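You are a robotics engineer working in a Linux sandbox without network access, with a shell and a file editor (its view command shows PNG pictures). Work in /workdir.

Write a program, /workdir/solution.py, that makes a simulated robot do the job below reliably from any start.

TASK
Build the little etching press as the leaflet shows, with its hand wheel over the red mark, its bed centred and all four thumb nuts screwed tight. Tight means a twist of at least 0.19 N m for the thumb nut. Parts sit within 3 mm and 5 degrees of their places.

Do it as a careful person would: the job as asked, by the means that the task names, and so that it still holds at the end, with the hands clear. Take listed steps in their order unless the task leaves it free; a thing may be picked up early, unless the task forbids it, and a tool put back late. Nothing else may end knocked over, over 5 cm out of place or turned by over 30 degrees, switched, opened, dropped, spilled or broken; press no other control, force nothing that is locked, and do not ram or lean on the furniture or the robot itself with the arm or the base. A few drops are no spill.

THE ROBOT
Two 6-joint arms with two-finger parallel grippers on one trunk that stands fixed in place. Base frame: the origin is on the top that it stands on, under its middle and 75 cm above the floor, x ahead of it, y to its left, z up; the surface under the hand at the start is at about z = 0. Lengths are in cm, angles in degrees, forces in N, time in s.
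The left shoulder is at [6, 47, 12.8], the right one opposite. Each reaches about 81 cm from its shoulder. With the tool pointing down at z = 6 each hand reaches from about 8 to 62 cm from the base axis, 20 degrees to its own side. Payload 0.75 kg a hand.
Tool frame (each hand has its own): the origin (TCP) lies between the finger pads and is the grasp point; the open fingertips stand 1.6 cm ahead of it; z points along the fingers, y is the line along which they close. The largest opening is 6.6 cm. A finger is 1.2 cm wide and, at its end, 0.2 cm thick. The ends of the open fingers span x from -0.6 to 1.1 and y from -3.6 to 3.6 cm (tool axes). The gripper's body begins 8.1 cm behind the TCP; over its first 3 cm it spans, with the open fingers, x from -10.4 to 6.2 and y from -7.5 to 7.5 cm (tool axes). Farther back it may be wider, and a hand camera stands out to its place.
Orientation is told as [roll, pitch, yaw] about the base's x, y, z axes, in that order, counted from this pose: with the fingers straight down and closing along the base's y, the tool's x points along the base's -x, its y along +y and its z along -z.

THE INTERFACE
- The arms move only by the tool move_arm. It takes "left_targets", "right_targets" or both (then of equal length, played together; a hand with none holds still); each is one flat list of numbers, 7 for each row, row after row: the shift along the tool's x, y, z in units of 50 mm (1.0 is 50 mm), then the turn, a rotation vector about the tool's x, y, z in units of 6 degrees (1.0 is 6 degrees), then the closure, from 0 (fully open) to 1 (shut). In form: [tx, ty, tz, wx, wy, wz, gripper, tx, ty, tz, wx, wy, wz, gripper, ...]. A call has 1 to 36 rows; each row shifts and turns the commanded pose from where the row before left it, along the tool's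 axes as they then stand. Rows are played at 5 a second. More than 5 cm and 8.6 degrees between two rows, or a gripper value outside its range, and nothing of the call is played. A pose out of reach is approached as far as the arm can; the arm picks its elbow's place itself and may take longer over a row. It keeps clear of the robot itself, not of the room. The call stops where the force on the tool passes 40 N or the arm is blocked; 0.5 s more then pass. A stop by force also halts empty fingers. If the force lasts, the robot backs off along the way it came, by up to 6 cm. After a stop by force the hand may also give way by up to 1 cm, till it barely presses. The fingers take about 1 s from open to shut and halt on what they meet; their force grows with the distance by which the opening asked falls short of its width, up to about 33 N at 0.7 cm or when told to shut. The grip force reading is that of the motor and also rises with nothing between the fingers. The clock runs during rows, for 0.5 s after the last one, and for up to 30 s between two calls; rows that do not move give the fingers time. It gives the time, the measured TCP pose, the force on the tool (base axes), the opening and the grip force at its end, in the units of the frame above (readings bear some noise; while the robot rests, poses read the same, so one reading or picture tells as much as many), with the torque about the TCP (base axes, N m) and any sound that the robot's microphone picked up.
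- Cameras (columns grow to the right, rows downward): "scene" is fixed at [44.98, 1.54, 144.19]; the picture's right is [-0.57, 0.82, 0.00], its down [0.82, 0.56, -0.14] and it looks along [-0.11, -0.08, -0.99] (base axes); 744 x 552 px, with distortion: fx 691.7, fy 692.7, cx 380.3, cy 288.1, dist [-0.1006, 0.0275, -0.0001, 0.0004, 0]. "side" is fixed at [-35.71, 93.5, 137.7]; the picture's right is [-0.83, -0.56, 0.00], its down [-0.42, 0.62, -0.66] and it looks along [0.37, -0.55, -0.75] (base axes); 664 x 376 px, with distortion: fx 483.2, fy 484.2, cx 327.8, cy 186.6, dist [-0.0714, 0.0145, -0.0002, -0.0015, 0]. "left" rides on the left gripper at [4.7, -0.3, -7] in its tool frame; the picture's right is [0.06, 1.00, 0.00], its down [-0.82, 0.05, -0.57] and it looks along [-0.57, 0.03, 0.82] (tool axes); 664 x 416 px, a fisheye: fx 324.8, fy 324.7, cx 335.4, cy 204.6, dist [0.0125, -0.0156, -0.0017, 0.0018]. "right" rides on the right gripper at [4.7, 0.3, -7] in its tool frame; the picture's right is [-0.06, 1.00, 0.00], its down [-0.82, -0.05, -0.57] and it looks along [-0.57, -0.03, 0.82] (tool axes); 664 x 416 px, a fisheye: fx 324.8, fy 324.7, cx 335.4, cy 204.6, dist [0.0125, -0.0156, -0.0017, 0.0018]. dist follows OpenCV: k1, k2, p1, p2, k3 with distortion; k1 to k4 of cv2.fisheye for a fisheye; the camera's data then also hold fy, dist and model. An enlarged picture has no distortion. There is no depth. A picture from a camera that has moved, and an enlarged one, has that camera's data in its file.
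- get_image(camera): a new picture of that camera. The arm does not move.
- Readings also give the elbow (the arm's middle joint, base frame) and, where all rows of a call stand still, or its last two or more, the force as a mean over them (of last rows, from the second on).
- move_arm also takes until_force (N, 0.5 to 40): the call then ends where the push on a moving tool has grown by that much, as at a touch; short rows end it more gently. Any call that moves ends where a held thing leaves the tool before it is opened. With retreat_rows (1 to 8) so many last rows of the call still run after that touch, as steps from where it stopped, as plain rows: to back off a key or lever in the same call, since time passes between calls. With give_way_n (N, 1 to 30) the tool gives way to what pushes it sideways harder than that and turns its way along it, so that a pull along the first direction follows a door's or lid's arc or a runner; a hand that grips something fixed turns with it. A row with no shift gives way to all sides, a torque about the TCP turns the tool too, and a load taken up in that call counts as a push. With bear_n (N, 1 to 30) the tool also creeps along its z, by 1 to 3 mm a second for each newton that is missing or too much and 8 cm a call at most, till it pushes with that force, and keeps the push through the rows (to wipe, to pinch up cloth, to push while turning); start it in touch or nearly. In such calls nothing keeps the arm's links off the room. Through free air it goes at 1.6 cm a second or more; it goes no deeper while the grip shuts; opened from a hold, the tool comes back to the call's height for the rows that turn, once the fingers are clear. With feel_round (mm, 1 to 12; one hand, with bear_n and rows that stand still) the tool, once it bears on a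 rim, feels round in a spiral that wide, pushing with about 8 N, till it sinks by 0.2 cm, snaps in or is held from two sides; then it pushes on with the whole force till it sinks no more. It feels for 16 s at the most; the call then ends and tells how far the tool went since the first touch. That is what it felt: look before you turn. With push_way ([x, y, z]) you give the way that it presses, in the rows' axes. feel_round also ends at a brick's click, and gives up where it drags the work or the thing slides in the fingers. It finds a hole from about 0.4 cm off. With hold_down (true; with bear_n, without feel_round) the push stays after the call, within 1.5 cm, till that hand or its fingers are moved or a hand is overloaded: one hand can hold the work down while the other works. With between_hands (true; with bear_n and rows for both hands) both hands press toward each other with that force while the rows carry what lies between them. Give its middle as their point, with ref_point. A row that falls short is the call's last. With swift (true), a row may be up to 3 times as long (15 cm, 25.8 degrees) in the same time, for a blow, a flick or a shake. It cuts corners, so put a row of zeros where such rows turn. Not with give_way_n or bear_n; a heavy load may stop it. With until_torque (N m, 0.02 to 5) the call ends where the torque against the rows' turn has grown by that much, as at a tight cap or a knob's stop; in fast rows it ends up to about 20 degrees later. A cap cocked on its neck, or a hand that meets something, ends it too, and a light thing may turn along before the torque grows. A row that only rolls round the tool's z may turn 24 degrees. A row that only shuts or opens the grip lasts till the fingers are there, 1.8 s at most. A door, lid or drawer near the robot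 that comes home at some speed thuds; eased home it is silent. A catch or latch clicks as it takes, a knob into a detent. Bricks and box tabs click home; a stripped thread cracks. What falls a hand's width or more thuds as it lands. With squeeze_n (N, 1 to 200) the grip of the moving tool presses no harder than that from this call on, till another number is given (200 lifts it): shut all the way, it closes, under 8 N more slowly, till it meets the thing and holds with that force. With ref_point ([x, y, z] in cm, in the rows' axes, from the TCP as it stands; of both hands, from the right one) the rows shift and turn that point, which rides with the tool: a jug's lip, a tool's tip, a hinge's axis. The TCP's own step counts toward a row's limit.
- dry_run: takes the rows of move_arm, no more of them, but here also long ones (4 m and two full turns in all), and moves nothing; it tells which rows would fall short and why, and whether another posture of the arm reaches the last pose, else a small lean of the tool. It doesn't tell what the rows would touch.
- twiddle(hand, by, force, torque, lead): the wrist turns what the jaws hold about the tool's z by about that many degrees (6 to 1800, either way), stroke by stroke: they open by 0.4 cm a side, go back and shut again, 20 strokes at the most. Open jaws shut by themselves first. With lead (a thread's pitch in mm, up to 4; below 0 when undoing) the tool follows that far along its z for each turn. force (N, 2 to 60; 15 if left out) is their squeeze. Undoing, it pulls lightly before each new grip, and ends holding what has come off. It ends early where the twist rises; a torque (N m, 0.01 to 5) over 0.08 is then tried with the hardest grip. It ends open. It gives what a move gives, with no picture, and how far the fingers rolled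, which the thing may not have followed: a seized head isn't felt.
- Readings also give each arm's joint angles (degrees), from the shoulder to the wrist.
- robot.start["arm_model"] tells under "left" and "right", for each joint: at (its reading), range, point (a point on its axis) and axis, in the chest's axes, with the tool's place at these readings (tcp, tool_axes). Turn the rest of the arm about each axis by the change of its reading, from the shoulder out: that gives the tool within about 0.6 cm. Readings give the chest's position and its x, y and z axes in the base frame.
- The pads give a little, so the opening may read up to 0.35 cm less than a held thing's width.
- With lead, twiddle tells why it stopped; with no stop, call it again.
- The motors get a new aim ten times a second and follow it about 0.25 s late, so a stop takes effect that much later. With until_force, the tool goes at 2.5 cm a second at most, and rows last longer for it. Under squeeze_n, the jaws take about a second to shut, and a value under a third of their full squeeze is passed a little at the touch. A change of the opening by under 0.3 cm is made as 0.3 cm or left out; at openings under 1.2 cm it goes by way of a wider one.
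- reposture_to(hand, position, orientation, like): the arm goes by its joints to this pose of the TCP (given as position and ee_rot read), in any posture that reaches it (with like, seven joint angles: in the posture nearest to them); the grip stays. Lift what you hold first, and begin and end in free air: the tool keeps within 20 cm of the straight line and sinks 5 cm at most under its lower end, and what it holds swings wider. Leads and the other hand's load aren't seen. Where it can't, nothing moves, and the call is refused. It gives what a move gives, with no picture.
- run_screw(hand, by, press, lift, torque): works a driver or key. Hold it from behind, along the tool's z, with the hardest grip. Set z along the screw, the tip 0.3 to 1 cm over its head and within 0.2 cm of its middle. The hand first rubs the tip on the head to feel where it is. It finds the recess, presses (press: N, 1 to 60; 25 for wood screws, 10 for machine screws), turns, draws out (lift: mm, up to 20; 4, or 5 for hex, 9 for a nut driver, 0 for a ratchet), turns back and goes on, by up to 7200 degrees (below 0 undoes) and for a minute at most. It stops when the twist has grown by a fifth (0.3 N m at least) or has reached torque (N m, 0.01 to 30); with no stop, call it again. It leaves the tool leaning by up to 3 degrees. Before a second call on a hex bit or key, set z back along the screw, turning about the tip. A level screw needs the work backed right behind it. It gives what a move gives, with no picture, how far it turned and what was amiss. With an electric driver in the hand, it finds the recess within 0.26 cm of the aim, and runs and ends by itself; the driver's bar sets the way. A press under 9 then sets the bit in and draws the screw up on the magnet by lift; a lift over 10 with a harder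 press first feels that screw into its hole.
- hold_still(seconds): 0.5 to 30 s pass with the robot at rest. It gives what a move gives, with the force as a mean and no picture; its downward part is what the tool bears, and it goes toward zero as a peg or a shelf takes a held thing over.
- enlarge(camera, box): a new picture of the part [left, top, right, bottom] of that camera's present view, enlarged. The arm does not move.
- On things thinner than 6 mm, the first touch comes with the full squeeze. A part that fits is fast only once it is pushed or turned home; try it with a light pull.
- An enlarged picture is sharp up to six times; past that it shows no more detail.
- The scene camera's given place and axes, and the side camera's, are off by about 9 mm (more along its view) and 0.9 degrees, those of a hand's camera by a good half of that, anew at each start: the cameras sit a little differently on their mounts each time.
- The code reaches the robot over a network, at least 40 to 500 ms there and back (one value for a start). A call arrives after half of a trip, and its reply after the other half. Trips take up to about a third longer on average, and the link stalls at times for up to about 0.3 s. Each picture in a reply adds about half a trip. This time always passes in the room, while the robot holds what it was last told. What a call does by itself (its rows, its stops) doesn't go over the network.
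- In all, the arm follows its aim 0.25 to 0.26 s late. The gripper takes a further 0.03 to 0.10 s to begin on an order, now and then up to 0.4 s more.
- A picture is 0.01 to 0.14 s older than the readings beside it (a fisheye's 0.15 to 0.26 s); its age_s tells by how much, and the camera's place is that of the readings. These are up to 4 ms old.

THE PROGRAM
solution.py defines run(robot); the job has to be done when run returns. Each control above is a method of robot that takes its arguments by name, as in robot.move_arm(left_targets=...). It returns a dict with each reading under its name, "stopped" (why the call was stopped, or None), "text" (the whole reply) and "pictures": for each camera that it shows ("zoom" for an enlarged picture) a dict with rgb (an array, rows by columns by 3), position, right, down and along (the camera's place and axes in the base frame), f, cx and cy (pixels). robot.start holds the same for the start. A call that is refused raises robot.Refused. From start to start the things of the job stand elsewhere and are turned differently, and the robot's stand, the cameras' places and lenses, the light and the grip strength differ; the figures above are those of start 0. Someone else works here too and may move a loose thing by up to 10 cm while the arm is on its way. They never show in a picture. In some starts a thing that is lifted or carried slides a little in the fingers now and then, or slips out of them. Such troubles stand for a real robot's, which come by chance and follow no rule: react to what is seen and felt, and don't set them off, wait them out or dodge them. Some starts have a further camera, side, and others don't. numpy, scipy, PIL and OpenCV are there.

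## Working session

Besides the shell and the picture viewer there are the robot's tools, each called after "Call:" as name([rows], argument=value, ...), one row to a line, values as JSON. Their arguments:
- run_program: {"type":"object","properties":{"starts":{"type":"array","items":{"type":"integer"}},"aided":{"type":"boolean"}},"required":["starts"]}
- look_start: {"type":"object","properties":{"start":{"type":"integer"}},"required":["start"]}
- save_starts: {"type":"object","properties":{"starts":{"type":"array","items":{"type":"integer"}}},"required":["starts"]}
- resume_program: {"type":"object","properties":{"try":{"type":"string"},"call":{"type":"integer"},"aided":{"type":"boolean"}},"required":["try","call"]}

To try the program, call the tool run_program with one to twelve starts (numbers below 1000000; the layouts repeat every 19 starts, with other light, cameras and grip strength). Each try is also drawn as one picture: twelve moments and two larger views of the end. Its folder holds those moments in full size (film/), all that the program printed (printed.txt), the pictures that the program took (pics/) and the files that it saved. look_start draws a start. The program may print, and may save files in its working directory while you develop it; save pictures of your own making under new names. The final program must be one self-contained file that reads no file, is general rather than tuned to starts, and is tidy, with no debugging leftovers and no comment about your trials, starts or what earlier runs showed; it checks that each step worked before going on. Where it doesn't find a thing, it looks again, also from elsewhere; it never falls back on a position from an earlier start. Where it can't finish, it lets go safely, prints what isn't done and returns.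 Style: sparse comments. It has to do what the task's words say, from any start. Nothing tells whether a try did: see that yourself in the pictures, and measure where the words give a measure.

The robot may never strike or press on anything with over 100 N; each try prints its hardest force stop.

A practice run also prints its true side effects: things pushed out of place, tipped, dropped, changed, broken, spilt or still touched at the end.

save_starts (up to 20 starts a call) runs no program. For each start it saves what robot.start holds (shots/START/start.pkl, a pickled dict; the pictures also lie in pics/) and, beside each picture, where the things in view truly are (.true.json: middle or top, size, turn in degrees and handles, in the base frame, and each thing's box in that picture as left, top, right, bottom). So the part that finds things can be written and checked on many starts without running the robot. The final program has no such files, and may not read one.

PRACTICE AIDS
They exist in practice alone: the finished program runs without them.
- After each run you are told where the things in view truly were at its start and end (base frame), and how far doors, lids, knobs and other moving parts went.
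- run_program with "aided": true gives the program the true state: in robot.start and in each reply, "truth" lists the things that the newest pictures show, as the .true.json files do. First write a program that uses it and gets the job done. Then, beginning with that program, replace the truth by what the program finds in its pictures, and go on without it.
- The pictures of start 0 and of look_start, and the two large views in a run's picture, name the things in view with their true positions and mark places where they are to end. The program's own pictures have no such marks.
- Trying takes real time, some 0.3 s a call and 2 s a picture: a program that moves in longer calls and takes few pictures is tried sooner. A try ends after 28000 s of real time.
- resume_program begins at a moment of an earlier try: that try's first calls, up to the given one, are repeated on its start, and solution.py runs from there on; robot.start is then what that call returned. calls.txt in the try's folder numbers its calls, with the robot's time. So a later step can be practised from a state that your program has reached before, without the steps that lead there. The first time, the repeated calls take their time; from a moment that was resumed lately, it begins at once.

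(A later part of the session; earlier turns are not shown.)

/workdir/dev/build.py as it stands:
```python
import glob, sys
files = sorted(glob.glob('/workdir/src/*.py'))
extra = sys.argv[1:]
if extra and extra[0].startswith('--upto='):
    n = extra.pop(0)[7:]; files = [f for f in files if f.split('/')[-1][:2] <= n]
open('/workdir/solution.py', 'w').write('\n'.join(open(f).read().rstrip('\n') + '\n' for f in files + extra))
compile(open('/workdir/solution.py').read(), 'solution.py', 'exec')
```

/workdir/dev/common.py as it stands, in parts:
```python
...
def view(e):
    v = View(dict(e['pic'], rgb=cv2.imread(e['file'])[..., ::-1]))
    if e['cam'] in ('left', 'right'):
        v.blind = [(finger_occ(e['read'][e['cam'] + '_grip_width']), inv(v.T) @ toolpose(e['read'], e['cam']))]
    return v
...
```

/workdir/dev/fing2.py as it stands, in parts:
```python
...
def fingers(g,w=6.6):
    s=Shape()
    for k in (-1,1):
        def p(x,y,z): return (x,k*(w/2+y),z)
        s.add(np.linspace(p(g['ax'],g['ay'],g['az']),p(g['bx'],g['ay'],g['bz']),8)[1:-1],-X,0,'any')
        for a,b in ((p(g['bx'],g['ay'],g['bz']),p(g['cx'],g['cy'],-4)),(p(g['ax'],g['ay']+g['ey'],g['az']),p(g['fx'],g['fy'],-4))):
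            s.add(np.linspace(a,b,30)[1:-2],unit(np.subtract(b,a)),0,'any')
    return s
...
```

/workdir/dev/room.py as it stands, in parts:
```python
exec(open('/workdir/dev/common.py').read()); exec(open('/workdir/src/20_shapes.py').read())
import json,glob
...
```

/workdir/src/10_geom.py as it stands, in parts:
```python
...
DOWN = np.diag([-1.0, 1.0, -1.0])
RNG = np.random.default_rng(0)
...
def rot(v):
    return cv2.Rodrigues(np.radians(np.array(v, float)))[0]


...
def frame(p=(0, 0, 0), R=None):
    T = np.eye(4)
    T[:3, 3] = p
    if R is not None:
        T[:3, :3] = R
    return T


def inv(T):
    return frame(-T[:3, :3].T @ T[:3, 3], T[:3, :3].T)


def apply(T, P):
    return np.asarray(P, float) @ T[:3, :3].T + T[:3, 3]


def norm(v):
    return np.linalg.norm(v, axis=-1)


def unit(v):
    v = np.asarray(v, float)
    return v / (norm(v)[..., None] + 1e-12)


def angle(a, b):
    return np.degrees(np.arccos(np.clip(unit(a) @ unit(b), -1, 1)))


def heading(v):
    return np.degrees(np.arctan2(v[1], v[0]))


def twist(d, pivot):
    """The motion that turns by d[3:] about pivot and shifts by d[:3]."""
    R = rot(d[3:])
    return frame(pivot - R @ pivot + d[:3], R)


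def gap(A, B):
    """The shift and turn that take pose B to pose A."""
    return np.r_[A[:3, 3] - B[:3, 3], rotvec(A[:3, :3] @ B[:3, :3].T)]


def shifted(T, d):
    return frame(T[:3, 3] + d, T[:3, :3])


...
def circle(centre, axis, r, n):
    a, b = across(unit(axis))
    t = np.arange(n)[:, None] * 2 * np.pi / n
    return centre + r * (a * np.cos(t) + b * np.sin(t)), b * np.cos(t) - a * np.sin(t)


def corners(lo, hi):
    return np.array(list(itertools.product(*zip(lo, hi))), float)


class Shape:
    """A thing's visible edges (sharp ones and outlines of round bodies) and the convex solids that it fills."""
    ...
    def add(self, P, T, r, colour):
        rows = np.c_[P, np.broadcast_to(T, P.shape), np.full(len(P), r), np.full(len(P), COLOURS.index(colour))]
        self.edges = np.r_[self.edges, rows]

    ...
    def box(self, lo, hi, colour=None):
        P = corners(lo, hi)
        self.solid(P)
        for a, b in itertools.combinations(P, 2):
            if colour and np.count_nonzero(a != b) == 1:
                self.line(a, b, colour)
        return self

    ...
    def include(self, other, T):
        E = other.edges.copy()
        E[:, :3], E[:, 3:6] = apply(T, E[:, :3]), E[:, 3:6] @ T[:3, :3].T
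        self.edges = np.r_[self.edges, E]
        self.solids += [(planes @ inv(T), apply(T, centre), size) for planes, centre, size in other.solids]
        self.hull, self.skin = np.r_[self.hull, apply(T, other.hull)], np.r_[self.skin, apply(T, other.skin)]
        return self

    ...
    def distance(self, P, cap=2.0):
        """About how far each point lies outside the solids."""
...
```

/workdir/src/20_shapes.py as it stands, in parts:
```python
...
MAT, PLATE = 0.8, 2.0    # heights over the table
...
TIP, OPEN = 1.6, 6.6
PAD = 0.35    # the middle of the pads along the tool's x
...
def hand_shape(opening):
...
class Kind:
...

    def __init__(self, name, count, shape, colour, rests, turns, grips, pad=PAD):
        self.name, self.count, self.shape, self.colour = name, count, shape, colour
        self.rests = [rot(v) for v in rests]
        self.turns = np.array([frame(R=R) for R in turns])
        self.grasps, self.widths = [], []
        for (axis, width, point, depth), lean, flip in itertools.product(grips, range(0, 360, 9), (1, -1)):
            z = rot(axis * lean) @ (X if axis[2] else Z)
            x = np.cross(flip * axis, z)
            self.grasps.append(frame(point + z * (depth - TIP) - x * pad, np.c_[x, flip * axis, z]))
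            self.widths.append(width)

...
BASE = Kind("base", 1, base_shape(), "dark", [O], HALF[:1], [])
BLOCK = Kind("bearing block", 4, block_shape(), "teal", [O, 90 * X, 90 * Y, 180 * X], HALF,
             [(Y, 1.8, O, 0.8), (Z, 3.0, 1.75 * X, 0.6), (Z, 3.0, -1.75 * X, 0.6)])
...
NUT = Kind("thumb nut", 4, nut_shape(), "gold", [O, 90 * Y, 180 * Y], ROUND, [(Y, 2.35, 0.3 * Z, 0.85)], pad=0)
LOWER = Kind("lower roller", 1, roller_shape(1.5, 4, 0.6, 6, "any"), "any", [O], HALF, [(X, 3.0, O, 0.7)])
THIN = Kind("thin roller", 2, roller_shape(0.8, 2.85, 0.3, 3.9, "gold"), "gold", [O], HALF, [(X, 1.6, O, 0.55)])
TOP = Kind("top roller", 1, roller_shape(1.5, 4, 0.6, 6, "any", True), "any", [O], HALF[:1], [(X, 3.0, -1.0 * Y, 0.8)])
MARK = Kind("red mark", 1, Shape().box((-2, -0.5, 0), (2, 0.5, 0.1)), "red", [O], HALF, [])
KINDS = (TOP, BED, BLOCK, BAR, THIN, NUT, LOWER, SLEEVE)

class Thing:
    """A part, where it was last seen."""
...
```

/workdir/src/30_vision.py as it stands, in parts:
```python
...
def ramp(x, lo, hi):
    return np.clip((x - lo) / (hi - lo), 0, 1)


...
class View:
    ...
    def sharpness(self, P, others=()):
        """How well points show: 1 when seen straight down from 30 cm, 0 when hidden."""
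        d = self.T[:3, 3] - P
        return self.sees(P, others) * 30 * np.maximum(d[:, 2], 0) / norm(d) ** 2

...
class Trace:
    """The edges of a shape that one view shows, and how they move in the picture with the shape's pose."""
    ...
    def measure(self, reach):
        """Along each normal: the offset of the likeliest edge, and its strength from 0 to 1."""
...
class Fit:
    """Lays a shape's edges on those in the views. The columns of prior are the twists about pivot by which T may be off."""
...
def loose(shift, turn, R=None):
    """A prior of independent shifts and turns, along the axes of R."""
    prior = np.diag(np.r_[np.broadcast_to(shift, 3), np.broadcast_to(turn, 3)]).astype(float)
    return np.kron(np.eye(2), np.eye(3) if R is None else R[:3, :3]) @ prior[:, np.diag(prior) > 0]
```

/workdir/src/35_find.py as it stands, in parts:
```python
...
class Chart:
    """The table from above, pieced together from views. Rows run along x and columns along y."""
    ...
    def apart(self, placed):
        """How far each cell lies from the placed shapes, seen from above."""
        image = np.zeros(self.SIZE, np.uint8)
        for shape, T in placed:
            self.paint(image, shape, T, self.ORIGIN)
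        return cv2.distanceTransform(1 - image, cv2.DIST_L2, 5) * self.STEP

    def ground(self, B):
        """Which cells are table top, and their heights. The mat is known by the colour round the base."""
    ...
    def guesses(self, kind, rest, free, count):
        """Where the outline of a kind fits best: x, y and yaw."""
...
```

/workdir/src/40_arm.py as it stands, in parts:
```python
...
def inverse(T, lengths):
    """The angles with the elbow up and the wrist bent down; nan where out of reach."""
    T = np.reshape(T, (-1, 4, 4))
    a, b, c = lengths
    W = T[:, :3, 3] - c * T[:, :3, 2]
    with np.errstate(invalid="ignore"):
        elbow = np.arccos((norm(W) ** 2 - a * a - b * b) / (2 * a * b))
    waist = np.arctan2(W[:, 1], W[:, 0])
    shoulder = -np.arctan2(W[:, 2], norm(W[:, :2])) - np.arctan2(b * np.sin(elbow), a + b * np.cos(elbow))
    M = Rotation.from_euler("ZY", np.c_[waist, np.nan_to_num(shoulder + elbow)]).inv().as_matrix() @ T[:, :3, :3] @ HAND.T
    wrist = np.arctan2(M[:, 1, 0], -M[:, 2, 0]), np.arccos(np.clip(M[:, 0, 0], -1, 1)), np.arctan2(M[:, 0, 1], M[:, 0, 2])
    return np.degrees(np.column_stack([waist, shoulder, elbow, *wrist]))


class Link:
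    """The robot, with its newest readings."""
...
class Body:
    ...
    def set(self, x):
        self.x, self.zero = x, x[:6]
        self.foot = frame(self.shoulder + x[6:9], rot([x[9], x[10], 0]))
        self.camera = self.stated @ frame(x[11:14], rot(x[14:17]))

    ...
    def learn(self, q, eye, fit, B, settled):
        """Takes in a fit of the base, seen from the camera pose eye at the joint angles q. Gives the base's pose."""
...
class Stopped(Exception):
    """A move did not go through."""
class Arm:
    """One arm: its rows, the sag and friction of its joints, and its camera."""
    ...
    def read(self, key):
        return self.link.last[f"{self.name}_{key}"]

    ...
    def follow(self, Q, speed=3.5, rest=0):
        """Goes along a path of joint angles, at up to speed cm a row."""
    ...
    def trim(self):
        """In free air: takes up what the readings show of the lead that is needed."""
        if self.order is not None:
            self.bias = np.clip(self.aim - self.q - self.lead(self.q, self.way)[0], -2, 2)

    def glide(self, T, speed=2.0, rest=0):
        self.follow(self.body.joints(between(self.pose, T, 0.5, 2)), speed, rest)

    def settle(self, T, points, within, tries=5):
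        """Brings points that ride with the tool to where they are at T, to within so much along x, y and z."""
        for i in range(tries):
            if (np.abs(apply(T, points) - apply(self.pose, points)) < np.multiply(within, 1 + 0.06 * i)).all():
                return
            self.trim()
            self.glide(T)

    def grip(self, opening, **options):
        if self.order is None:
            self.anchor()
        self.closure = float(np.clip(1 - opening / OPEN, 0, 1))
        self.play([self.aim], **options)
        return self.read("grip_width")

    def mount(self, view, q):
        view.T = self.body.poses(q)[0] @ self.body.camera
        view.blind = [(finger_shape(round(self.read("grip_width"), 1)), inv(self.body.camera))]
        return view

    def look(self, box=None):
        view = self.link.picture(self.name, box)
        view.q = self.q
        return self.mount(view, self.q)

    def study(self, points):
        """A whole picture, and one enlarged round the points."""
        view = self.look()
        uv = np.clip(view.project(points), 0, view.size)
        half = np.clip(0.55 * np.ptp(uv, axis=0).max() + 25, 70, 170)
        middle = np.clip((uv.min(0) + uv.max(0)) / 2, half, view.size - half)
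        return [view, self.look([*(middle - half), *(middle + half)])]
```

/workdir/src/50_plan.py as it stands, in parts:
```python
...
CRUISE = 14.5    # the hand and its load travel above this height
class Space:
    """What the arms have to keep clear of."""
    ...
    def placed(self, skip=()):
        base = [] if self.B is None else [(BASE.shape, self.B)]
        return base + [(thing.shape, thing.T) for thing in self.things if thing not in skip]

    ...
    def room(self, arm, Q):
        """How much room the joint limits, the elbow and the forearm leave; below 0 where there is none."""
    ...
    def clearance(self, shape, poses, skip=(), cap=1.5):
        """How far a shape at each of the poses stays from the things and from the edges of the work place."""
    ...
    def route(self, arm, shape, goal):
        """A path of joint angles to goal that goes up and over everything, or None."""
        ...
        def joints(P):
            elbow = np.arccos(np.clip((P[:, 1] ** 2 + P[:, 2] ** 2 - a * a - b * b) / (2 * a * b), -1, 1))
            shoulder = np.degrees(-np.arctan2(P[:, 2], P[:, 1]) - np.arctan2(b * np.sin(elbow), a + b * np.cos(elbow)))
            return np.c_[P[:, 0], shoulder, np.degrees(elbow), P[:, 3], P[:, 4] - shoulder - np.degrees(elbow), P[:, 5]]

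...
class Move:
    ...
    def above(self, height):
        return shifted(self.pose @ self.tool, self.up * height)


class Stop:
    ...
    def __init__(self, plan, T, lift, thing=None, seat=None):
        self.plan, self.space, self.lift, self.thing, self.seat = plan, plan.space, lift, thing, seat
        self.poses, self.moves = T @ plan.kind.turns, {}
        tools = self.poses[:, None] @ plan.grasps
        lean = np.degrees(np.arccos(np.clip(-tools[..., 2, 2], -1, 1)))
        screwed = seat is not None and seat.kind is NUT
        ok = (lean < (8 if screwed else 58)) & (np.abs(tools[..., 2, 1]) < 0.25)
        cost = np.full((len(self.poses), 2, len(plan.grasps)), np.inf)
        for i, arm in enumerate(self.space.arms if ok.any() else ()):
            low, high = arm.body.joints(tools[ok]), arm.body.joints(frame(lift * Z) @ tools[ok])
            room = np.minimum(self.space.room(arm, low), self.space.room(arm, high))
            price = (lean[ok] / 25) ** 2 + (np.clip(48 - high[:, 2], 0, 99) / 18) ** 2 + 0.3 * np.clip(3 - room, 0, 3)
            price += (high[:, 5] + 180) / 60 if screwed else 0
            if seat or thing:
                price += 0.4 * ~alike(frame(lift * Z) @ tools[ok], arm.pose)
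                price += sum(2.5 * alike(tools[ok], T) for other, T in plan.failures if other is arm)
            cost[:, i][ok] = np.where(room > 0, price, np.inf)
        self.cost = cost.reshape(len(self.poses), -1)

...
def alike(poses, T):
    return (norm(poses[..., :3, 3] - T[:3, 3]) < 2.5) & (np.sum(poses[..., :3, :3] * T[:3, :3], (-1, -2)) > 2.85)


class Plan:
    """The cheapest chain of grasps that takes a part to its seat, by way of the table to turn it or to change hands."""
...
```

```bash
cd /workdir && sed -i 's|price = (lean\[ok\] / 25) \*\* 2|price = (lean[ok] / (18 if seat else 25)) ** 2|' src/50_plan.py && cat > src/60_job.py <<'E'

# ---------------------------------------------------------------- the job

class Unfinished(Exception):
    """The job cannot go on."""


class Load:
    """What a hand holds; grasp is the tool's pose in the part's frame."""

    def __init__(self, arm, thing, grasp, width):
        self.arm, self.thing, self.grasp, self.width = arm, thing, grasp, width

    @property
    def pose(self):
        return self.arm.pose @ inv(self.grasp)


class Job:
    def __init__(self, robot):
        self.link = Link(robot)
        self.arms = [Arm(self.link, name) for name in ("left", "right")]
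        self.space = Space(self.arms)
        self.seats = leaflet()
        self.load, self.out, self.failures = None, set(self.arms), []

    # moving about

    def carried(self, arm):
        shape = hand_shape(round(arm.read("grip_width"), 1))
        if self.load and self.load.arm is arm:
            shape = Shape().include(shape, frame()).include(self.load.thing.shape, inv(self.load.grasp))
        return shape

    def travel(self, arm, T):
        for other in self.out - {arm}:
            self.park(other)
        self.out.add(arm)
        self.go(arm, T)

    def go(self, arm, T):
        goal = arm.body.joints(T)[0]
        path = self.space.route(arm, self.carried(arm), goal) if np.isfinite(goal).all() else None
        if path is None:
            raise Stopped("no free way")
        arm.bias[:] = 0
        arm.follow(path)

    def park(self, arm):
        self.go(arm, frame((33, 42 * arm.side, 25), DOWN))
        self.out.discard(arm)

    def back_off(self, arm):
        """Straight up, as far as the arm reaches, till it is over everything."""
        arm.order, T = None, arm.pose
        lowest = apply(T, self.carried(arm).hull)[:, 2].min()
        path = arm.body.joints([shifted(T, h * Z) for h in np.arange(0.5, max(CRUISE - lowest, 1), 0.5)])
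        path = path[np.cumprod(path[:, 2] > 12) > 0]
        try:
            if len(path):
                arm.follow(path, 1.5)
        except Stopped:
            pass

    # looking round

    def vantage(self, arm, point, spin, out, aside):
        for lean in range(0, 40, 5):
            R = rot(Z * heading(point - arm.shoulder)) @ rot([aside, -out - lean, 0]) @ rot(Z * spin) @ DOWN
            T = frame(point - R @ (arm.body.camera[:3, 3] + [-8, 0, 22.5]), R)
            T[2, 3] = max(T[2, 3], 17.5)
            if self.space.room(arm, arm.body.joints(T))[0] > 0 and self.space.clearance(hand_shape(OPEN), T)[0] > 1:
                return T
        raise Stopped("no such view")

    def spot_base(self, view):
        """Looks for the base by its red mark, and where it is expected."""
        fits, eye = [], view.T[:3, 3]
        for _ in range(0 if self.space.B is None else 3):
            fits.append(Fit([view], BASE.shape, self.space.B, loose(0.5, 2.5), eye))
            if fits[-1].score > 0.55:
                break
        else:
            chart = Chart([view])
            for (x, y, yaw), more in itertools.product(chart.guesses(MARK, MARK.rests[0], chart.shown, 4), (0, 180)):
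                T = frame((x, y, PLATE), rot(Z * (yaw + more))) @ frame(6.8 * Y)
                fits.append(Fit([view], BASE.shape, T, loose((0.5, 0.5, 1), (3, 3, 6)), np.array([x, y, PLATE])))
        for fit in sorted(fits, key=lambda fit: -fit.score)[:1]:
            fit = Fit([view], BASE.shape, fit.T, loose(0.5, 2.0), eye, search=False)
            if fit.score > 0.5 and fit.count > 90:
                return fit
        return None

    def calibrate(self, arm, settled):
        """Views the base from all round, which gives the arm's true geometry. Returns the views."""
        space, views = self.space, []
        angles = [(0, 5, 0), (70, 30, 0), (140, 15, 25), (60, 10, -25), (-60, 35, 15), (-130, 10, -20), (-50, 10, 28)]
        angles += list(RNG.uniform((-150, 0, -28), (150, 35, 28), (14, 3)))
        for i, (spin, out, aside) in enumerate(angles):
            guess = np.array([32, -4 * arm.side, PLATE]) + min(i, 3) * RNG.uniform(-4, 4, 3) * [1, 2, 0]
            try:
                self.travel(arm, self.vantage(arm, (guess if space.B is None else space.B[:3, 3]) + 3 * Z, spin, out, aside))
            except Stopped:
                continue
            views.append(arm.look())
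            fit = self.spot_base(views[-1])
            if fit:
                B = frame((*fit.T[:2, 3], PLATE), rot(Z * heading(fit.T[:3, 0]))) if space.B is None else space.B
                space.B = arm.body.learn(views[-1].q, views[-1].T, fit, B, settled)
            if arm.body.agreed >= 7:
                return [arm.mount(view, view.q) for view in views]
        raise Unfinished("the press's base was not found")

    def survey(self, arm, cells, views=(), height=23):
        """Takes pictures till all the cells have been seen well."""
        space, views = self.space, list(views)

        def worth(view):
            return ramp(view.sharpness(cells, space.stand + space.placed()[:1]), 0.55, 0.8)

        seen, options, chosen = np.max([np.zeros(len(cells))] + [worth(view) for view in views], 0), [], []
        for cell in cells[RNG.integers(len(cells), size=260)]:
            R = rot(Z * heading(cell - arm.shoulder)) @ rot(Y * RNG.uniform(-12, 25)) @ rot(Z * RNG.uniform(0, 360)) @ DOWN
            reach = np.clip(norm((cell - arm.shoulder)[:2]) + RNG.uniform(-8, 8), 22, 46)
            T = frame(arm.shoulder * [1, 1, 0] + reach * unit((cell - arm.shoulder) * [1, 1, 0]) + height * Z, R)
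            q = arm.body.joints(T)[0]
            if space.room(arm, q)[0] > 0.5 and space.clearance(hand_shape(OPEN), T)[0] > 1:
                options.append((T, worth(arm.mount(arm.lens, q))))
        while options and len(chosen) < 9:
            T, gain = max(options, key=lambda option: np.maximum(option[1] - seen, 0).sum())
            if np.maximum(gain - seen, 0).sum() < 3:
                break
            chosen.append(T)
            seen = np.maximum(seen, gain)
        while chosen:
            T = chosen.pop(np.argmin(norm((arm.body.joints(chosen) - arm.q) * [2, 1, 1, 1, 1, 1])))
            try:
                self.travel(arm, T)
                views.append(arm.look())
            except Stopped:
                self.back_off(arm)
        return views

    def cells(self, arm):
        P = np.array([(x, y, 1.0) for x in range(0, 57, 2) for y in range(-59, 60, 2)])
        return P[(P[:, 1] * arm.side > -8) & (self.space.stand[0][0].distance(P * [1, 1, 0.3]) > 0.5)
                 & ((P[:, 0] > 10) | (np.abs(P[:, 1]) < 45)) & self.space.table[Chart.cell(P)]]

    def note(self, chart, kind, area=True):
        """Adds the parts of a kind that the chart shows and that are not known yet."""
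        space = self.space
        missing = kind.count - sum(thing.kind is kind for thing in space.things)
        area = area & space.table & (chart.grid[..., 0] > -1)
        for fit in chart.find(kind, missing, area, space.heights, space.placed() + space.cradles) if missing else ():
            space.things.append(Thing(kind, fit.T))
            reach = apply(fit.T, kind.shape.hull)
            space.far, space.outer = max(space.far, reach[:, 0].max() + 2), max(space.outer, np.abs(reach[:, 1]).max() + 4.5)

    def explore(self):
        space, views = self.space, []
        for arm in self.arms:
            arm.grip(OPEN)
        for arm in self.arms[::-1]:
            views += self.survey(arm, self.cells(arm), self.calibrate(arm, settled=space.B is not None))
        chart = Chart(views)
        space.table, space.heights = chart.ground(space.B)
        for kind in KINDS:
            self.note(chart, kind)
            for thing in space.things:
                if thing.kind is kind and kind in CRADLES:
                    space.cradles.append((CRADLES[kind], thing.T))

    def search(self, kind, near=None):
        """Looks for a missing part, first round where it was and then everywhere."""
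        space = self.space
        known = sum(thing.kind is kind for thing in space.things)
        arms = sorted(self.arms, key=lambda arm: 0 if near is None else norm(near - arm.shoulder))
        rounds = [(arm, height, 200) for height in (22, 18) for arm in arms]
        for arm, height, radius in ([] if near is None else [(arms[0], 18, 13)]) + rounds:
            cells = self.cells(arm)
            cells = cells if near is None else cells[norm(cells - near) < radius]
            if len(cells):
                arm.grip(OPEN)
                self.note(Chart(self.survey(arm, cells, height=height)), kind)
            if sum(thing.kind is kind for thing in space.things) > known:
                return

    # close looks

    def refind(self, arm, thing):
        """Renews a loose part's pose from the hand's camera."""
        space, kind = self.space, thing.kind
        arm.grip(OPEN)
        chart = Chart(arm.study(apply(thing.T, kind.shape.hull)))
        hints = [thing.T, thing.T @ frame(R=rot(180 * X * (kind in (BLOCK, NUT))))]
        near = norm(chart.grid - thing.T[:3, 3] * [1, 1, 0]) < 3.5
        fits = chart.find(kind, 1, near, space.heights, space.placed([thing]), hints)
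        if fits and fits[0].score > 0.42:
            thing.T = fits[0].T
        else:
            space.things.remove(thing)
            self.search(kind, thing.T[:3, 3])

    def base_seen(self, views):
        """The motion from where the base should be to where these views put it."""
        space = self.space
        others = space.placed()[1:] + ([(self.load.thing.shape, self.load.pose)] if self.load else [])
        fit = Fit(views, BASE.shape, space.B, loose(0.06, 0.2), views[0].T[:3, 3], others, search=False)
        return fit.T @ inv(space.B) if fit.score > 0.35 else frame()

    def inspect(self):
        """Renews the pose of the load in the fingers. Returns the views, or None if it is not seen there."""
        load, arm = self.load, self.load.arm
        shape, pad = load.thing.shape, apply(arm.pose, (PAD, 0, 0.9))
        views = arm.study(apply(load.pose, shape.hull))
        fits = [Fit(views, shape, load.pose, loose((0.2, 0.08, 0.2), (1.5, 3, 1.5), arm.pose), pad)]
        for tip in (0, 12, -12, 25, -25, 40, -40) * (fits[0].score < 0.5):
            T = twist(np.r_[O, arm.pose[:3, 1] * tip], pad) @ load.pose
            fits.append(Fit(views, shape, T, loose((0.7, 0.1, 0.4), (2, 6, 2), arm.pose), pad))
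        best = max(fits, key=lambda fit: fit.score)
        if best.score < 0.35:
            return None
        load.grasp = inv(best.T) @ arm.pose
        return views

    def check_seat(self, arm, thing, seat):
        """Looks whether the part has come to rest in its seat, or else where it is."""
        space, shape = self.space, thing.shape
        arm.grip(OPEN)
        place, thing.T = thing.T, thing.T
        views = arm.study(apply(place, shape.hull))
        error, others = self.base_seen(views), space.placed([thing])
        others = [(other, error @ T) for other, T in others]
        fits = [Fit(views, shape, error @ place, loose((0.08, 0.08, 0.12), 1.0), others=others)]
        for rise in np.arange(0.3, seat.entry + 0.7, 0.6) if fits[0].score < 0.5 else ():
            fits.append(Fit(views, shape, shifted(error @ place, rise * Z), loose((0.15, 0.15, 0.3), 4.0), others=others))
        best = max(fits, key=lambda fit: fit.score)
        thing.T = inv(error) @ best.T
        miss = gap(thing.T, place)
        thing.seated = best.score > 0.33 and norm(miss[:3]) < 0.24 and norm(miss[3:]) < 3.5
        if thing.seated:
            seat.thing = thing

    # handling

    def holds(self):
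        """Whether the load is still between the fingers; if not, it is looked for."""
        load = self.load
        if load.arm.read("grip_width") > load.width - 0.75:
            return True
        self.load = None
        self.back_off(load.arm)
        self.search(load.thing.kind, load.pose[:3, 3] * [1, 1, 0])
        return False

    def pick(self, move):
        arm, thing = move.arm, move.stop.thing
        tips = corners((0, -move.opening / 2, TIP), (1, move.opening / 2, TIP))
        arm.grip(move.opening)
        top = apply(thing.T, thing.shape.hull)[:, 2].max() - apply(move.above(0), tips)[:, 2].min()
        over = move.above(min(top, 3.0) + 0.5)
        arm.trim()
        arm.glide(over)
        arm.settle(over, tips, (0.15, 0.15, 0.3))
        arm.trim()
        arm.glide(move.above(move.rise), 1.0)
        arm.settle(move.above(move.rise), tips, (0.25, 0.25, 0.15), 2)
        width = arm.grip(0)
        held = inv(arm.pose) @ thing.T
        if abs(width + 0.1 - move.width) < 0.45:
            held[1, 3] = 0
            self.load = Load(arm, thing, inv(held), move.width)
            self.space.things.remove(thing)
        else:
            self.failures.append((arm, move.above(0)))
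            arm.grip(move.opening)
        arm.bias[:] = 0
        arm.glide(move.hover, 1.2)

    def release(self, move):
        load, self.load = self.load, None
        load.thing.T = load.pose
        self.space.things.append(load.thing)
        load.arm.grip(move.opening)
        load.arm.bias[:] = 0
        here = load.arm.pose
        load.arm.glide(shifted(here, (move.hover[2, 3] - here[2, 3]) * Z), 1.2)

    def put_down(self, move):
        arm, hull = move.arm, apply(inv(move.tool), self.load.thing.shape.hull)
        arm.trim()
        arm.glide(move.above(0.9))
        arm.settle(move.above(0.9), hull, (0.3, 0.3, 0.25))
        arm.trim()
        arm.glide(move.above(-0.15), 0.6)
        self.release(move)

    def insert(self, move, error):
        """Lines the load up over its seat and lowers it. Returns whether it went in."""
        arm, seat, shape = move.arm, move.stop.seat, self.load.thing.shape
        low = apply(move.pose, shape.hull)[:, 2] < move.pose[2, 3] - 0.2
        points = apply(inv(move.tool), shape.hull[low] * [0.75, 0.75, 1])

        def lower(height, speed):
            arm.trim()
            arm.glide(error @ move.above(height), speed)
            return (apply(arm.pose, points) - apply(error @ move.above(height), points)).mean(0)[2] < 0.5

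        lower(seat.entry + 0.35, 1.5)
        arm.settle(error @ move.above(seat.entry + 0.35), points, (0.07, 0.07, 0.22), 12)
        if seat.kind is NUT:
            return self.screw(move, error)
        if lower(max(seat.entry - 1.0, move.rise), 0.4):
            if seat.entry - 1.0 < move.rise or lower(move.rise, 0.7) or seat.threaded:
                return True
        self.failures.append((arm, move.above(0)))
        arm.bias[:] = 0
        arm.glide(move.hover, 1.2)
        return False

    def screw(self, move, error):
        raise Unfinished("nuts")

    def fill(self, seat):
        space, looked, error = self.space, None, frame()
        self.failures = []
        for _ in range(45):
            things = [thing for thing in space.things if thing.kind is seat.kind and not thing.seated]
            if self.load and not self.holds():
                continue
            if not self.load and not things:
                self.search(seat.kind)
                continue
            moves = Plan(space, seat, things, self.load, self.failures).moves
            if not moves:
                raise Unfinished(f"no way was found to bring a {seat.kind.name} to its place")
            move, arm = moves[0], moves[0].arm
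            try:
                subject = move.stop.thing or self.load
                if looked is not subject or not alike(move.hover, arm.pose):
                    self.travel(arm, move.hover)
                    looked = subject
                    if not self.load:
                        self.refind(arm, subject)
                    elif self.holds():
                        views = self.inspect()
                        error = self.base_seen(views) if views and move.stop.seat else frame()
                    continue
                looked = None
                if not self.load:
                    self.pick(move)
                elif not move.stop.seat:
                    self.put_down(move)
                elif self.insert(move, error):
                    thing = self.load.thing
                    self.release(move)
                    thing.T = move.pose
                    self.check_seat(arm, thing, seat)
                    if seat.thing:
                        return
            except Stopped:
                looked = None
                self.failures.append((arm, move.above(0)))
                self.back_off(arm)
        raise Unfinished(f"a {seat.kind.name} would not go into its place")

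    def build(self):
        self.explore()
        for seat in self.seats:
            self.fill(seat)

    def finish(self):
        for arm in self.arms:
            try:
                self.park(arm)
            except Stopped:
                self.back_off(arm)


def run(robot):
    job = Job(robot)
    try:
        job.build()
    except (Unfinished, Stopped) as trouble:
        left = [seat.kind.name for seat in job.seats if not seat.thing]
        print(f"Not finished: {trouble}. Not in place: {', '.join(left)}.")
    job.finish()
E
python3 - <<'E'
s = open('/workdir/src/20_shapes.py').read()
s = s.replace('''KINDS = (''', '''CRADLES = {kind: Shape().box((-w, a, -1.2), (w, b, 0.2)).box((-w, -b, -1.2), (w, -a, 0.2))
           for kind, w, a, b in ((LOWER, 1.6, 4.3, 5.6), (TOP, 1.6, 4.3, 5.6), (THIN, 1.3, 3.0, 3.9))}
KINDS = (''')
open('/workdir/src/20_shapes.py', 'w').write(s)
E
cat > dev/trace.py <<'E'
import pickle, time, traceback
np.set_printoptions(precision=2, suppress=True, linewidth=220)
class Dev: job = None; depth = 0; fits = []; n = 0; f = None; pics = 0
def log(*a):
    if Dev.f is None: Dev.f = open('log.txt', 'w')
    print(f"{Dev.job.link.last['clock'] if Dev.job else 0:6.0f} c{Dev.n}", ' ' * Dev.depth, *a, file=Dev.f, flush=True)
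def pose_s(T): return f"{T[:3, 3]} yaw{heading(T[:3, 0]):.0f} tilt{angle(T[:3, 2], Z):.1f}"
_fit = Fit.__init__
def fit_init(self, *a, **k): _fit(self, *a, **k); Dev.fits.append(self)
Fit.__init__ = fit_init
_call = Link.call
def call(self, control, **k):
    r = _call(self, control, **k); Dev.n += 1
    if r.get('stopped') or any('out of reach' in key for key in r): log('STOP', control, r['text'][:400].replace('\n', ' | '))
    for key in r:
        if 'sound' in key or 'heard' in key: log('SOUND', r[key])
    return r
Link.call = call
def draw(v, fits):
    im = np.ascontiguousarray(v.rgb[..., ::-1]).copy()
    for f in fits:
        t = Trace(v, f.shape, f.T, f.T[:3, 3], f.others)
        if len(t.uv) > 3:
            for u, o, s in zip(t.uv, *t.measure(3)): cv2.circle(im, tuple((u * 16).round().astype(int)), 20, (0, 255, 0) if s > .4 and abs(o) < 1 else (255, 0, 255), -1, cv2.LINE_AA, 4)
    return im
def pack(v): return dict(png=cv2.imencode('.png', v.rgb)[1], T=v.T, f=v.f, c=v.c, dist=v.dist, fisheye=v.fisheye, blind=[(s.hull[:, 1].__abs__().min() * 2, T) for s, T in v.blind])
def kind_of(shape): return [k.name for k in KINDS + (BASE,) if k.shape is shape][0]
def report(tag, fits):
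    best = {}
    for f in fits:
        if f.shape not in best or f.score > best[f.shape].score: best[f.shape] = f
    for s, f in best.items(): log(f'  fit {kind_of(s)} {f.score:.2f} n{f.count} d{gap(f.T, f.start)} all', *[f'{g.score:.2f}' for g in fits if g.shape is s][:14])
    views = max((f.views for f in fits), key=len, default=[])
    if views:
        name = f'v{Dev.n:04d}_{tag}'
        cv2.imwrite(name + '.jpg', np.vstack([draw(v, best.values()) for v in views[:2]]))
        pickle.dump(dict(views=[pack(v) for v in views], fits=[dict(kind=kind_of(f.shape), T=f.T, start=f.start, score=f.score, others=[(kind_of(s), T) for s, T in f.others if any(k.shape is s for k in KINDS + (BASE,))]) for f in best.values()]), open(name + '.pkl', 'wb'))
def wrap(cls, name, before=None, after=None, fits=False):
    inner = getattr(cls, name)
    def outer(self, *a, **k):
        if before: log(name, before(self, *a, **k))
        n = len(Dev.fits); Dev.depth += 1
        try: r = inner(self, *a, **k)
        except Exception as e: log(name, 'RAISED', repr(e)); raise
        finally: Dev.depth -= 1
        if fits: report(name, Dev.fits[n:]); del Dev.fits[n:]
        if after: log(name, '->', after(self, r, *a, **k))
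        return r
    setattr(cls, name, outer)
def mv(m): return f"{m.arm.name} ({m.pose[0, 3]:.1f},{m.pose[1, 3]:.1f},{m.pose[2, 3]:.1f}) l{angle(m.hover[:3, 2], -Z):.0f} e{m.arm.body.joints(m.hover)[0, 2]:.0f} r{m.rise:.2f} o{m.opening}"
_job = Job.__init__
def job_init(self, robot): Dev.job = self; _job(self, robot)
Job.__init__ = job_init
wrap(Job, 'fill', lambda s, seat: f'======== {seat.kind.name} {seat.T[:3, 3]}')
wrap(Job, 'calibrate', None, lambda s, r, arm, settled: f'{arm.name} {len(r)} views x {arm.body.x} B {pose_s(s.space.B)}')
wrap(Job, 'spot_base', None, lambda s, r, v: r and f'{r.score:.2f} n{r.count}')
wrap(Job, 'survey', None, lambda s, r, *a, **k: len(r))
wrap(Job, 'search', lambda s, kind, near=None: f'SEARCH {kind.name} {near}')
wrap(Job, 'back_off', lambda s, arm: f'BACK {arm.name}')
wrap(Job, 'go')
wrap(Job, 'refind', None, lambda s, r, arm, t: pose_s(t.T), True)
wrap(Job, 'inspect', None, lambda s, r: f'{r is not None} held {inv(s.load.grasp)[:3, 3]} w{s.load.arm.read("grip_width")}', True)
wrap(Job, 'base_seen', None, lambda s, r, v: gap(r @ s.space.B @ frame(10 * Z), s.space.B @ frame(10 * Z)), True)
wrap(Job, 'check_seat', None, lambda s, r, arm, t, seat: f'{"SEATED" if t.seated else "NOT SEATED"} {(inv(s.space.B) @ t.T)[:3, 3] - seat.T[:3, 3]}', True)
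wrap(Job, 'pick', lambda s, m: mv(m), lambda s, r, m: f'{"ok" if s.load else "MISSED"} w{m.arm.read("grip_width")}')
wrap(Job, 'put_down', lambda s, m: mv(m))
wrap(Job, 'insert', lambda s, m, e: mv(m), lambda s, r, m, e: 'in' if r else 'BLOCKED')
wrap(Arm, 'glide', None, lambda s, r, T, *a, **k: f'z{T[2, 3]:.2f} miss {gap(T, s.pose)} F{np.array(s.read("wrist_force"))}')
wrap(Plan, '__init__', None, lambda s, r, *a: f'plan {s.cost:.1f} ' + ' | '.join(mv(m) for m in s.moves))
_find = Chart.find
def find(self, kind, count, area, heights, known, hints=()):
    n = len(Dev.fits); r = _find(self, kind, count, area, heights, known, hints)
    if not hints:
        rest = max([f.score for f in Dev.fits[n:] if all(norm(f.T[:2, 3] - g.T[:2, 3]) > 2 for g in r)] + [0])
        log('find', kind.name, f'next {rest:.2f}', *[f'| {f.score:.2f} {pose_s(f.T)}' for f in r]); del Dev.fits[n:]
        im = self.rgb[..., ::-1].astype(np.uint8).copy(); im[~area] //= 3
        for m, c in ((heights > 0, (255, 0, 0)), (self.apart(list(known) + [(kind.shape, f.T) for f in r]) == 0, (0, 0, 255))): cv2.drawContours(im, cv2.findContours(m.astype(np.uint8), cv2.RETR_LIST, cv2.CHAIN_APPROX_NONE)[0], -1, c, 1)
        cv2.imwrite(f'chart{Dev.n:04d}.jpg', im[::-1, ::-1])
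    return r
Chart.find = find
_run = run
def run(robot):
    try: _run(robot)
    except Exception: log(traceback.format_exc()); print('CRASH', traceback.format_exc()[-600:])
    log('END', time.process_time())
E
cat > dev/only3.py <<'E'
_leaflet = leaflet
def leaflet(): return _leaflet()[:3]
E
python3 dev/build.py dev/trace.py dev/only3.py
```

```text
(no output)
```

Call:
run_program(starts=[0,3], aided=true)

```text
start 0: the program did not end by itself; ended at 172 s after 70 calls; force stops 0; side effects: none; picture: runs/010_start0/film.png
truly, at the start (base frame, cm): bearing block middle [46.6, 22.7, 2.3], turned -156.0 degrees; bearing block middle [25.2, 6.6, 2.3], turned -76.0 degrees; bearing block middle [47.3, 11.6, 2.3], turned 42.0 degrees; bearing block middle [23.7, 21.1, 2.3], turned 93.0 degrees; lower press roller middle [37.9, 12.0, 2.6], turned -180.0 degrees; thin bed roller middle [35.8, 27.0, 2.0], turned -180.0 degrees; thin bed roller middle [41.8, 27.0, 2.0], turned -180.0 degrees; spacer sleeve middle [18.7, -23.3, 0.7], turned -77.0 degrees; spacer sleeve middle [19.1, -11.5, 0.7], turned 97.0 degrees; spacer sleeve middle [19.5, -52.6, 0.7], turned 31.0 degrees; spacer sleeve middle [18.6, -39.9, 0.7], turned -1.0 degrees; press bed middle [33.3, -21.3, 1.4], turned -90.0 degrees; top press roller middle [39.9, -36.6, 3.9], turned -180.0 degrees; bridge bar middle [27.3, 26.5, 1.3], turned -90.0 degrees; bridge bar middle [29.3, 34.4, 1.3], turned 91.0 degrees; thumb nut middle [12.1, -13.5, 0.9], turned -154.0 degrees
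truly, at the end (base frame, cm): bearing block middle [46.6, 22.7, 2.3], turned -156.0 degrees; bearing block middle [25.2, 6.6, 2.3], turned -76.0 degrees; bearing block middle [47.3, 11.6, 2.3], turned 42.0 degrees; bearing block middle [23.7, 21.1, 2.3], turned 93.0 degrees; lower press roller middle [37.9, 12.0, 2.6], turned -180.0 degrees; thin bed roller middle [35.8, 27.0, 2.0], turned -180.0 degrees; thin bed roller middle [41.8, 27.0, 2.0], turned -180.0 degrees; spacer sleeve middle [18.7, -23.3, 0.7], turned -77.0 degrees; spacer sleeve middle [19.1, -11.5, 0.7], turned 97.0 degrees; spacer sleeve middle [19.5, -52.6, 0.7], turned 31.0 degrees; spacer sleeve middle [18.6, -39.9, 0.7], turned -1.0 degrees; press bed middle [33.3, -21.3, 1.4], turned -90.0 degrees; top press roller middle [39.9, -36.6, 3.9], turned -180.0 degrees; bridge bar middle [27.3, 26.5, 1.3], turned -90.0 degrees; bridge bar middle [29.3, 34.4, 1.3], turned 91.0 degrees; thumb nut middle [12.1, -13.5, 0.9], turned -154.0 degrees

start 3: the program ran to its end; ended at 388 s after 175 calls; force stops 0; side effects: none; picture: runs/010_start3/film.png
truly, at the start (base frame, cm): bearing block middle [30.7, 24.5, 2.3], turned 32.0 degrees; bearing block middle [20.3, 21.1, 2.1], turned 43.0 degrees; bearing block middle [48.2, 15.0, 2.3], turned -27.0 degrees; bearing block middle [47.1, 28.8, 2.3], turned -23.0 degrees; lower press roller middle [37.8, 17.0, 2.6], turned -180.0 degrees; thin bed roller middle [35.8, 32.0, 2.0], turned -180.0 degrees; thin bed roller middle [41.8, 32.0, 2.0], turned -180.0 degrees; spacer sleeve middle [46.5, 1.2, 1.5], turned 90.0 degrees; spacer sleeve middle [47.8, -31.3, 1.5], turned -174.0 degrees; spacer sleeve middle [7.0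, -32.0, 0.7], turned -85.0 degrees; spacer sleeve middle [20.7, -32.9, 0.7], turned -91.0 degrees; press bed middle [36.6, -15.2, 1.4], turned -94.0 degrees; top press roller middle [39.9, -31.6, 3.9], turned -180.0 degrees; bridge bar middle [27.6, 33.3, 1.3], turned 77.0 degrees; bridge bar middle [28.0, 41.9, 1.0], turned 157.0 degrees; thumb nut middle [33.8, -23.2, 1.7], turned -120.0 degrees
truly, at the end (base frame, cm): bearing block middle [32.8, -6.5, 3.5], turned -90.0 degrees; bearing block middle [20.3, 21.1, 2.1], turned 43.0 degrees; bearing block middle [32.8, 3.6, 3.5], turned 90.0 degrees; bearing block middle [47.1, 28.8, 2.3], turned -23.0 degrees; lower press roller middle [32.8, -1.3, 4.3], turned -180.0 degrees; thin bed roller middle [35.8, 32.0, 2.0], turned -180.0 degrees; thin bed roller middle [41.8, 32.0, 2.0], turned -180.0 degrees; spacer sleeve middle [46.5, 1.2, 1.5], turned 90.0 degrees; spacer sleeve middle [47.8, -31.3, 1.5], turned -174.0 degrees; spacer sleeve middle [7.0, -32.0, 0.7], turned -85.0 degrees; spacer sleeve middle [20.7, -32.9, 0.7], turned -91.0 degrees; press bed middle [36.6, -15.2, 1.4], turned -94.0 degrees; top press roller middle [39.9, -31.6, 3.9], turned -180.0 degrees; bridge bar middle [27.6, 33.3, 1.3], turned 77.0 degrees; bridge bar middle [28.0, 41.9, 1.0], turned 157.0 degrees; thumb nut middle [33.8, -23.2, 1.7], turned -120.0 degrees
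```

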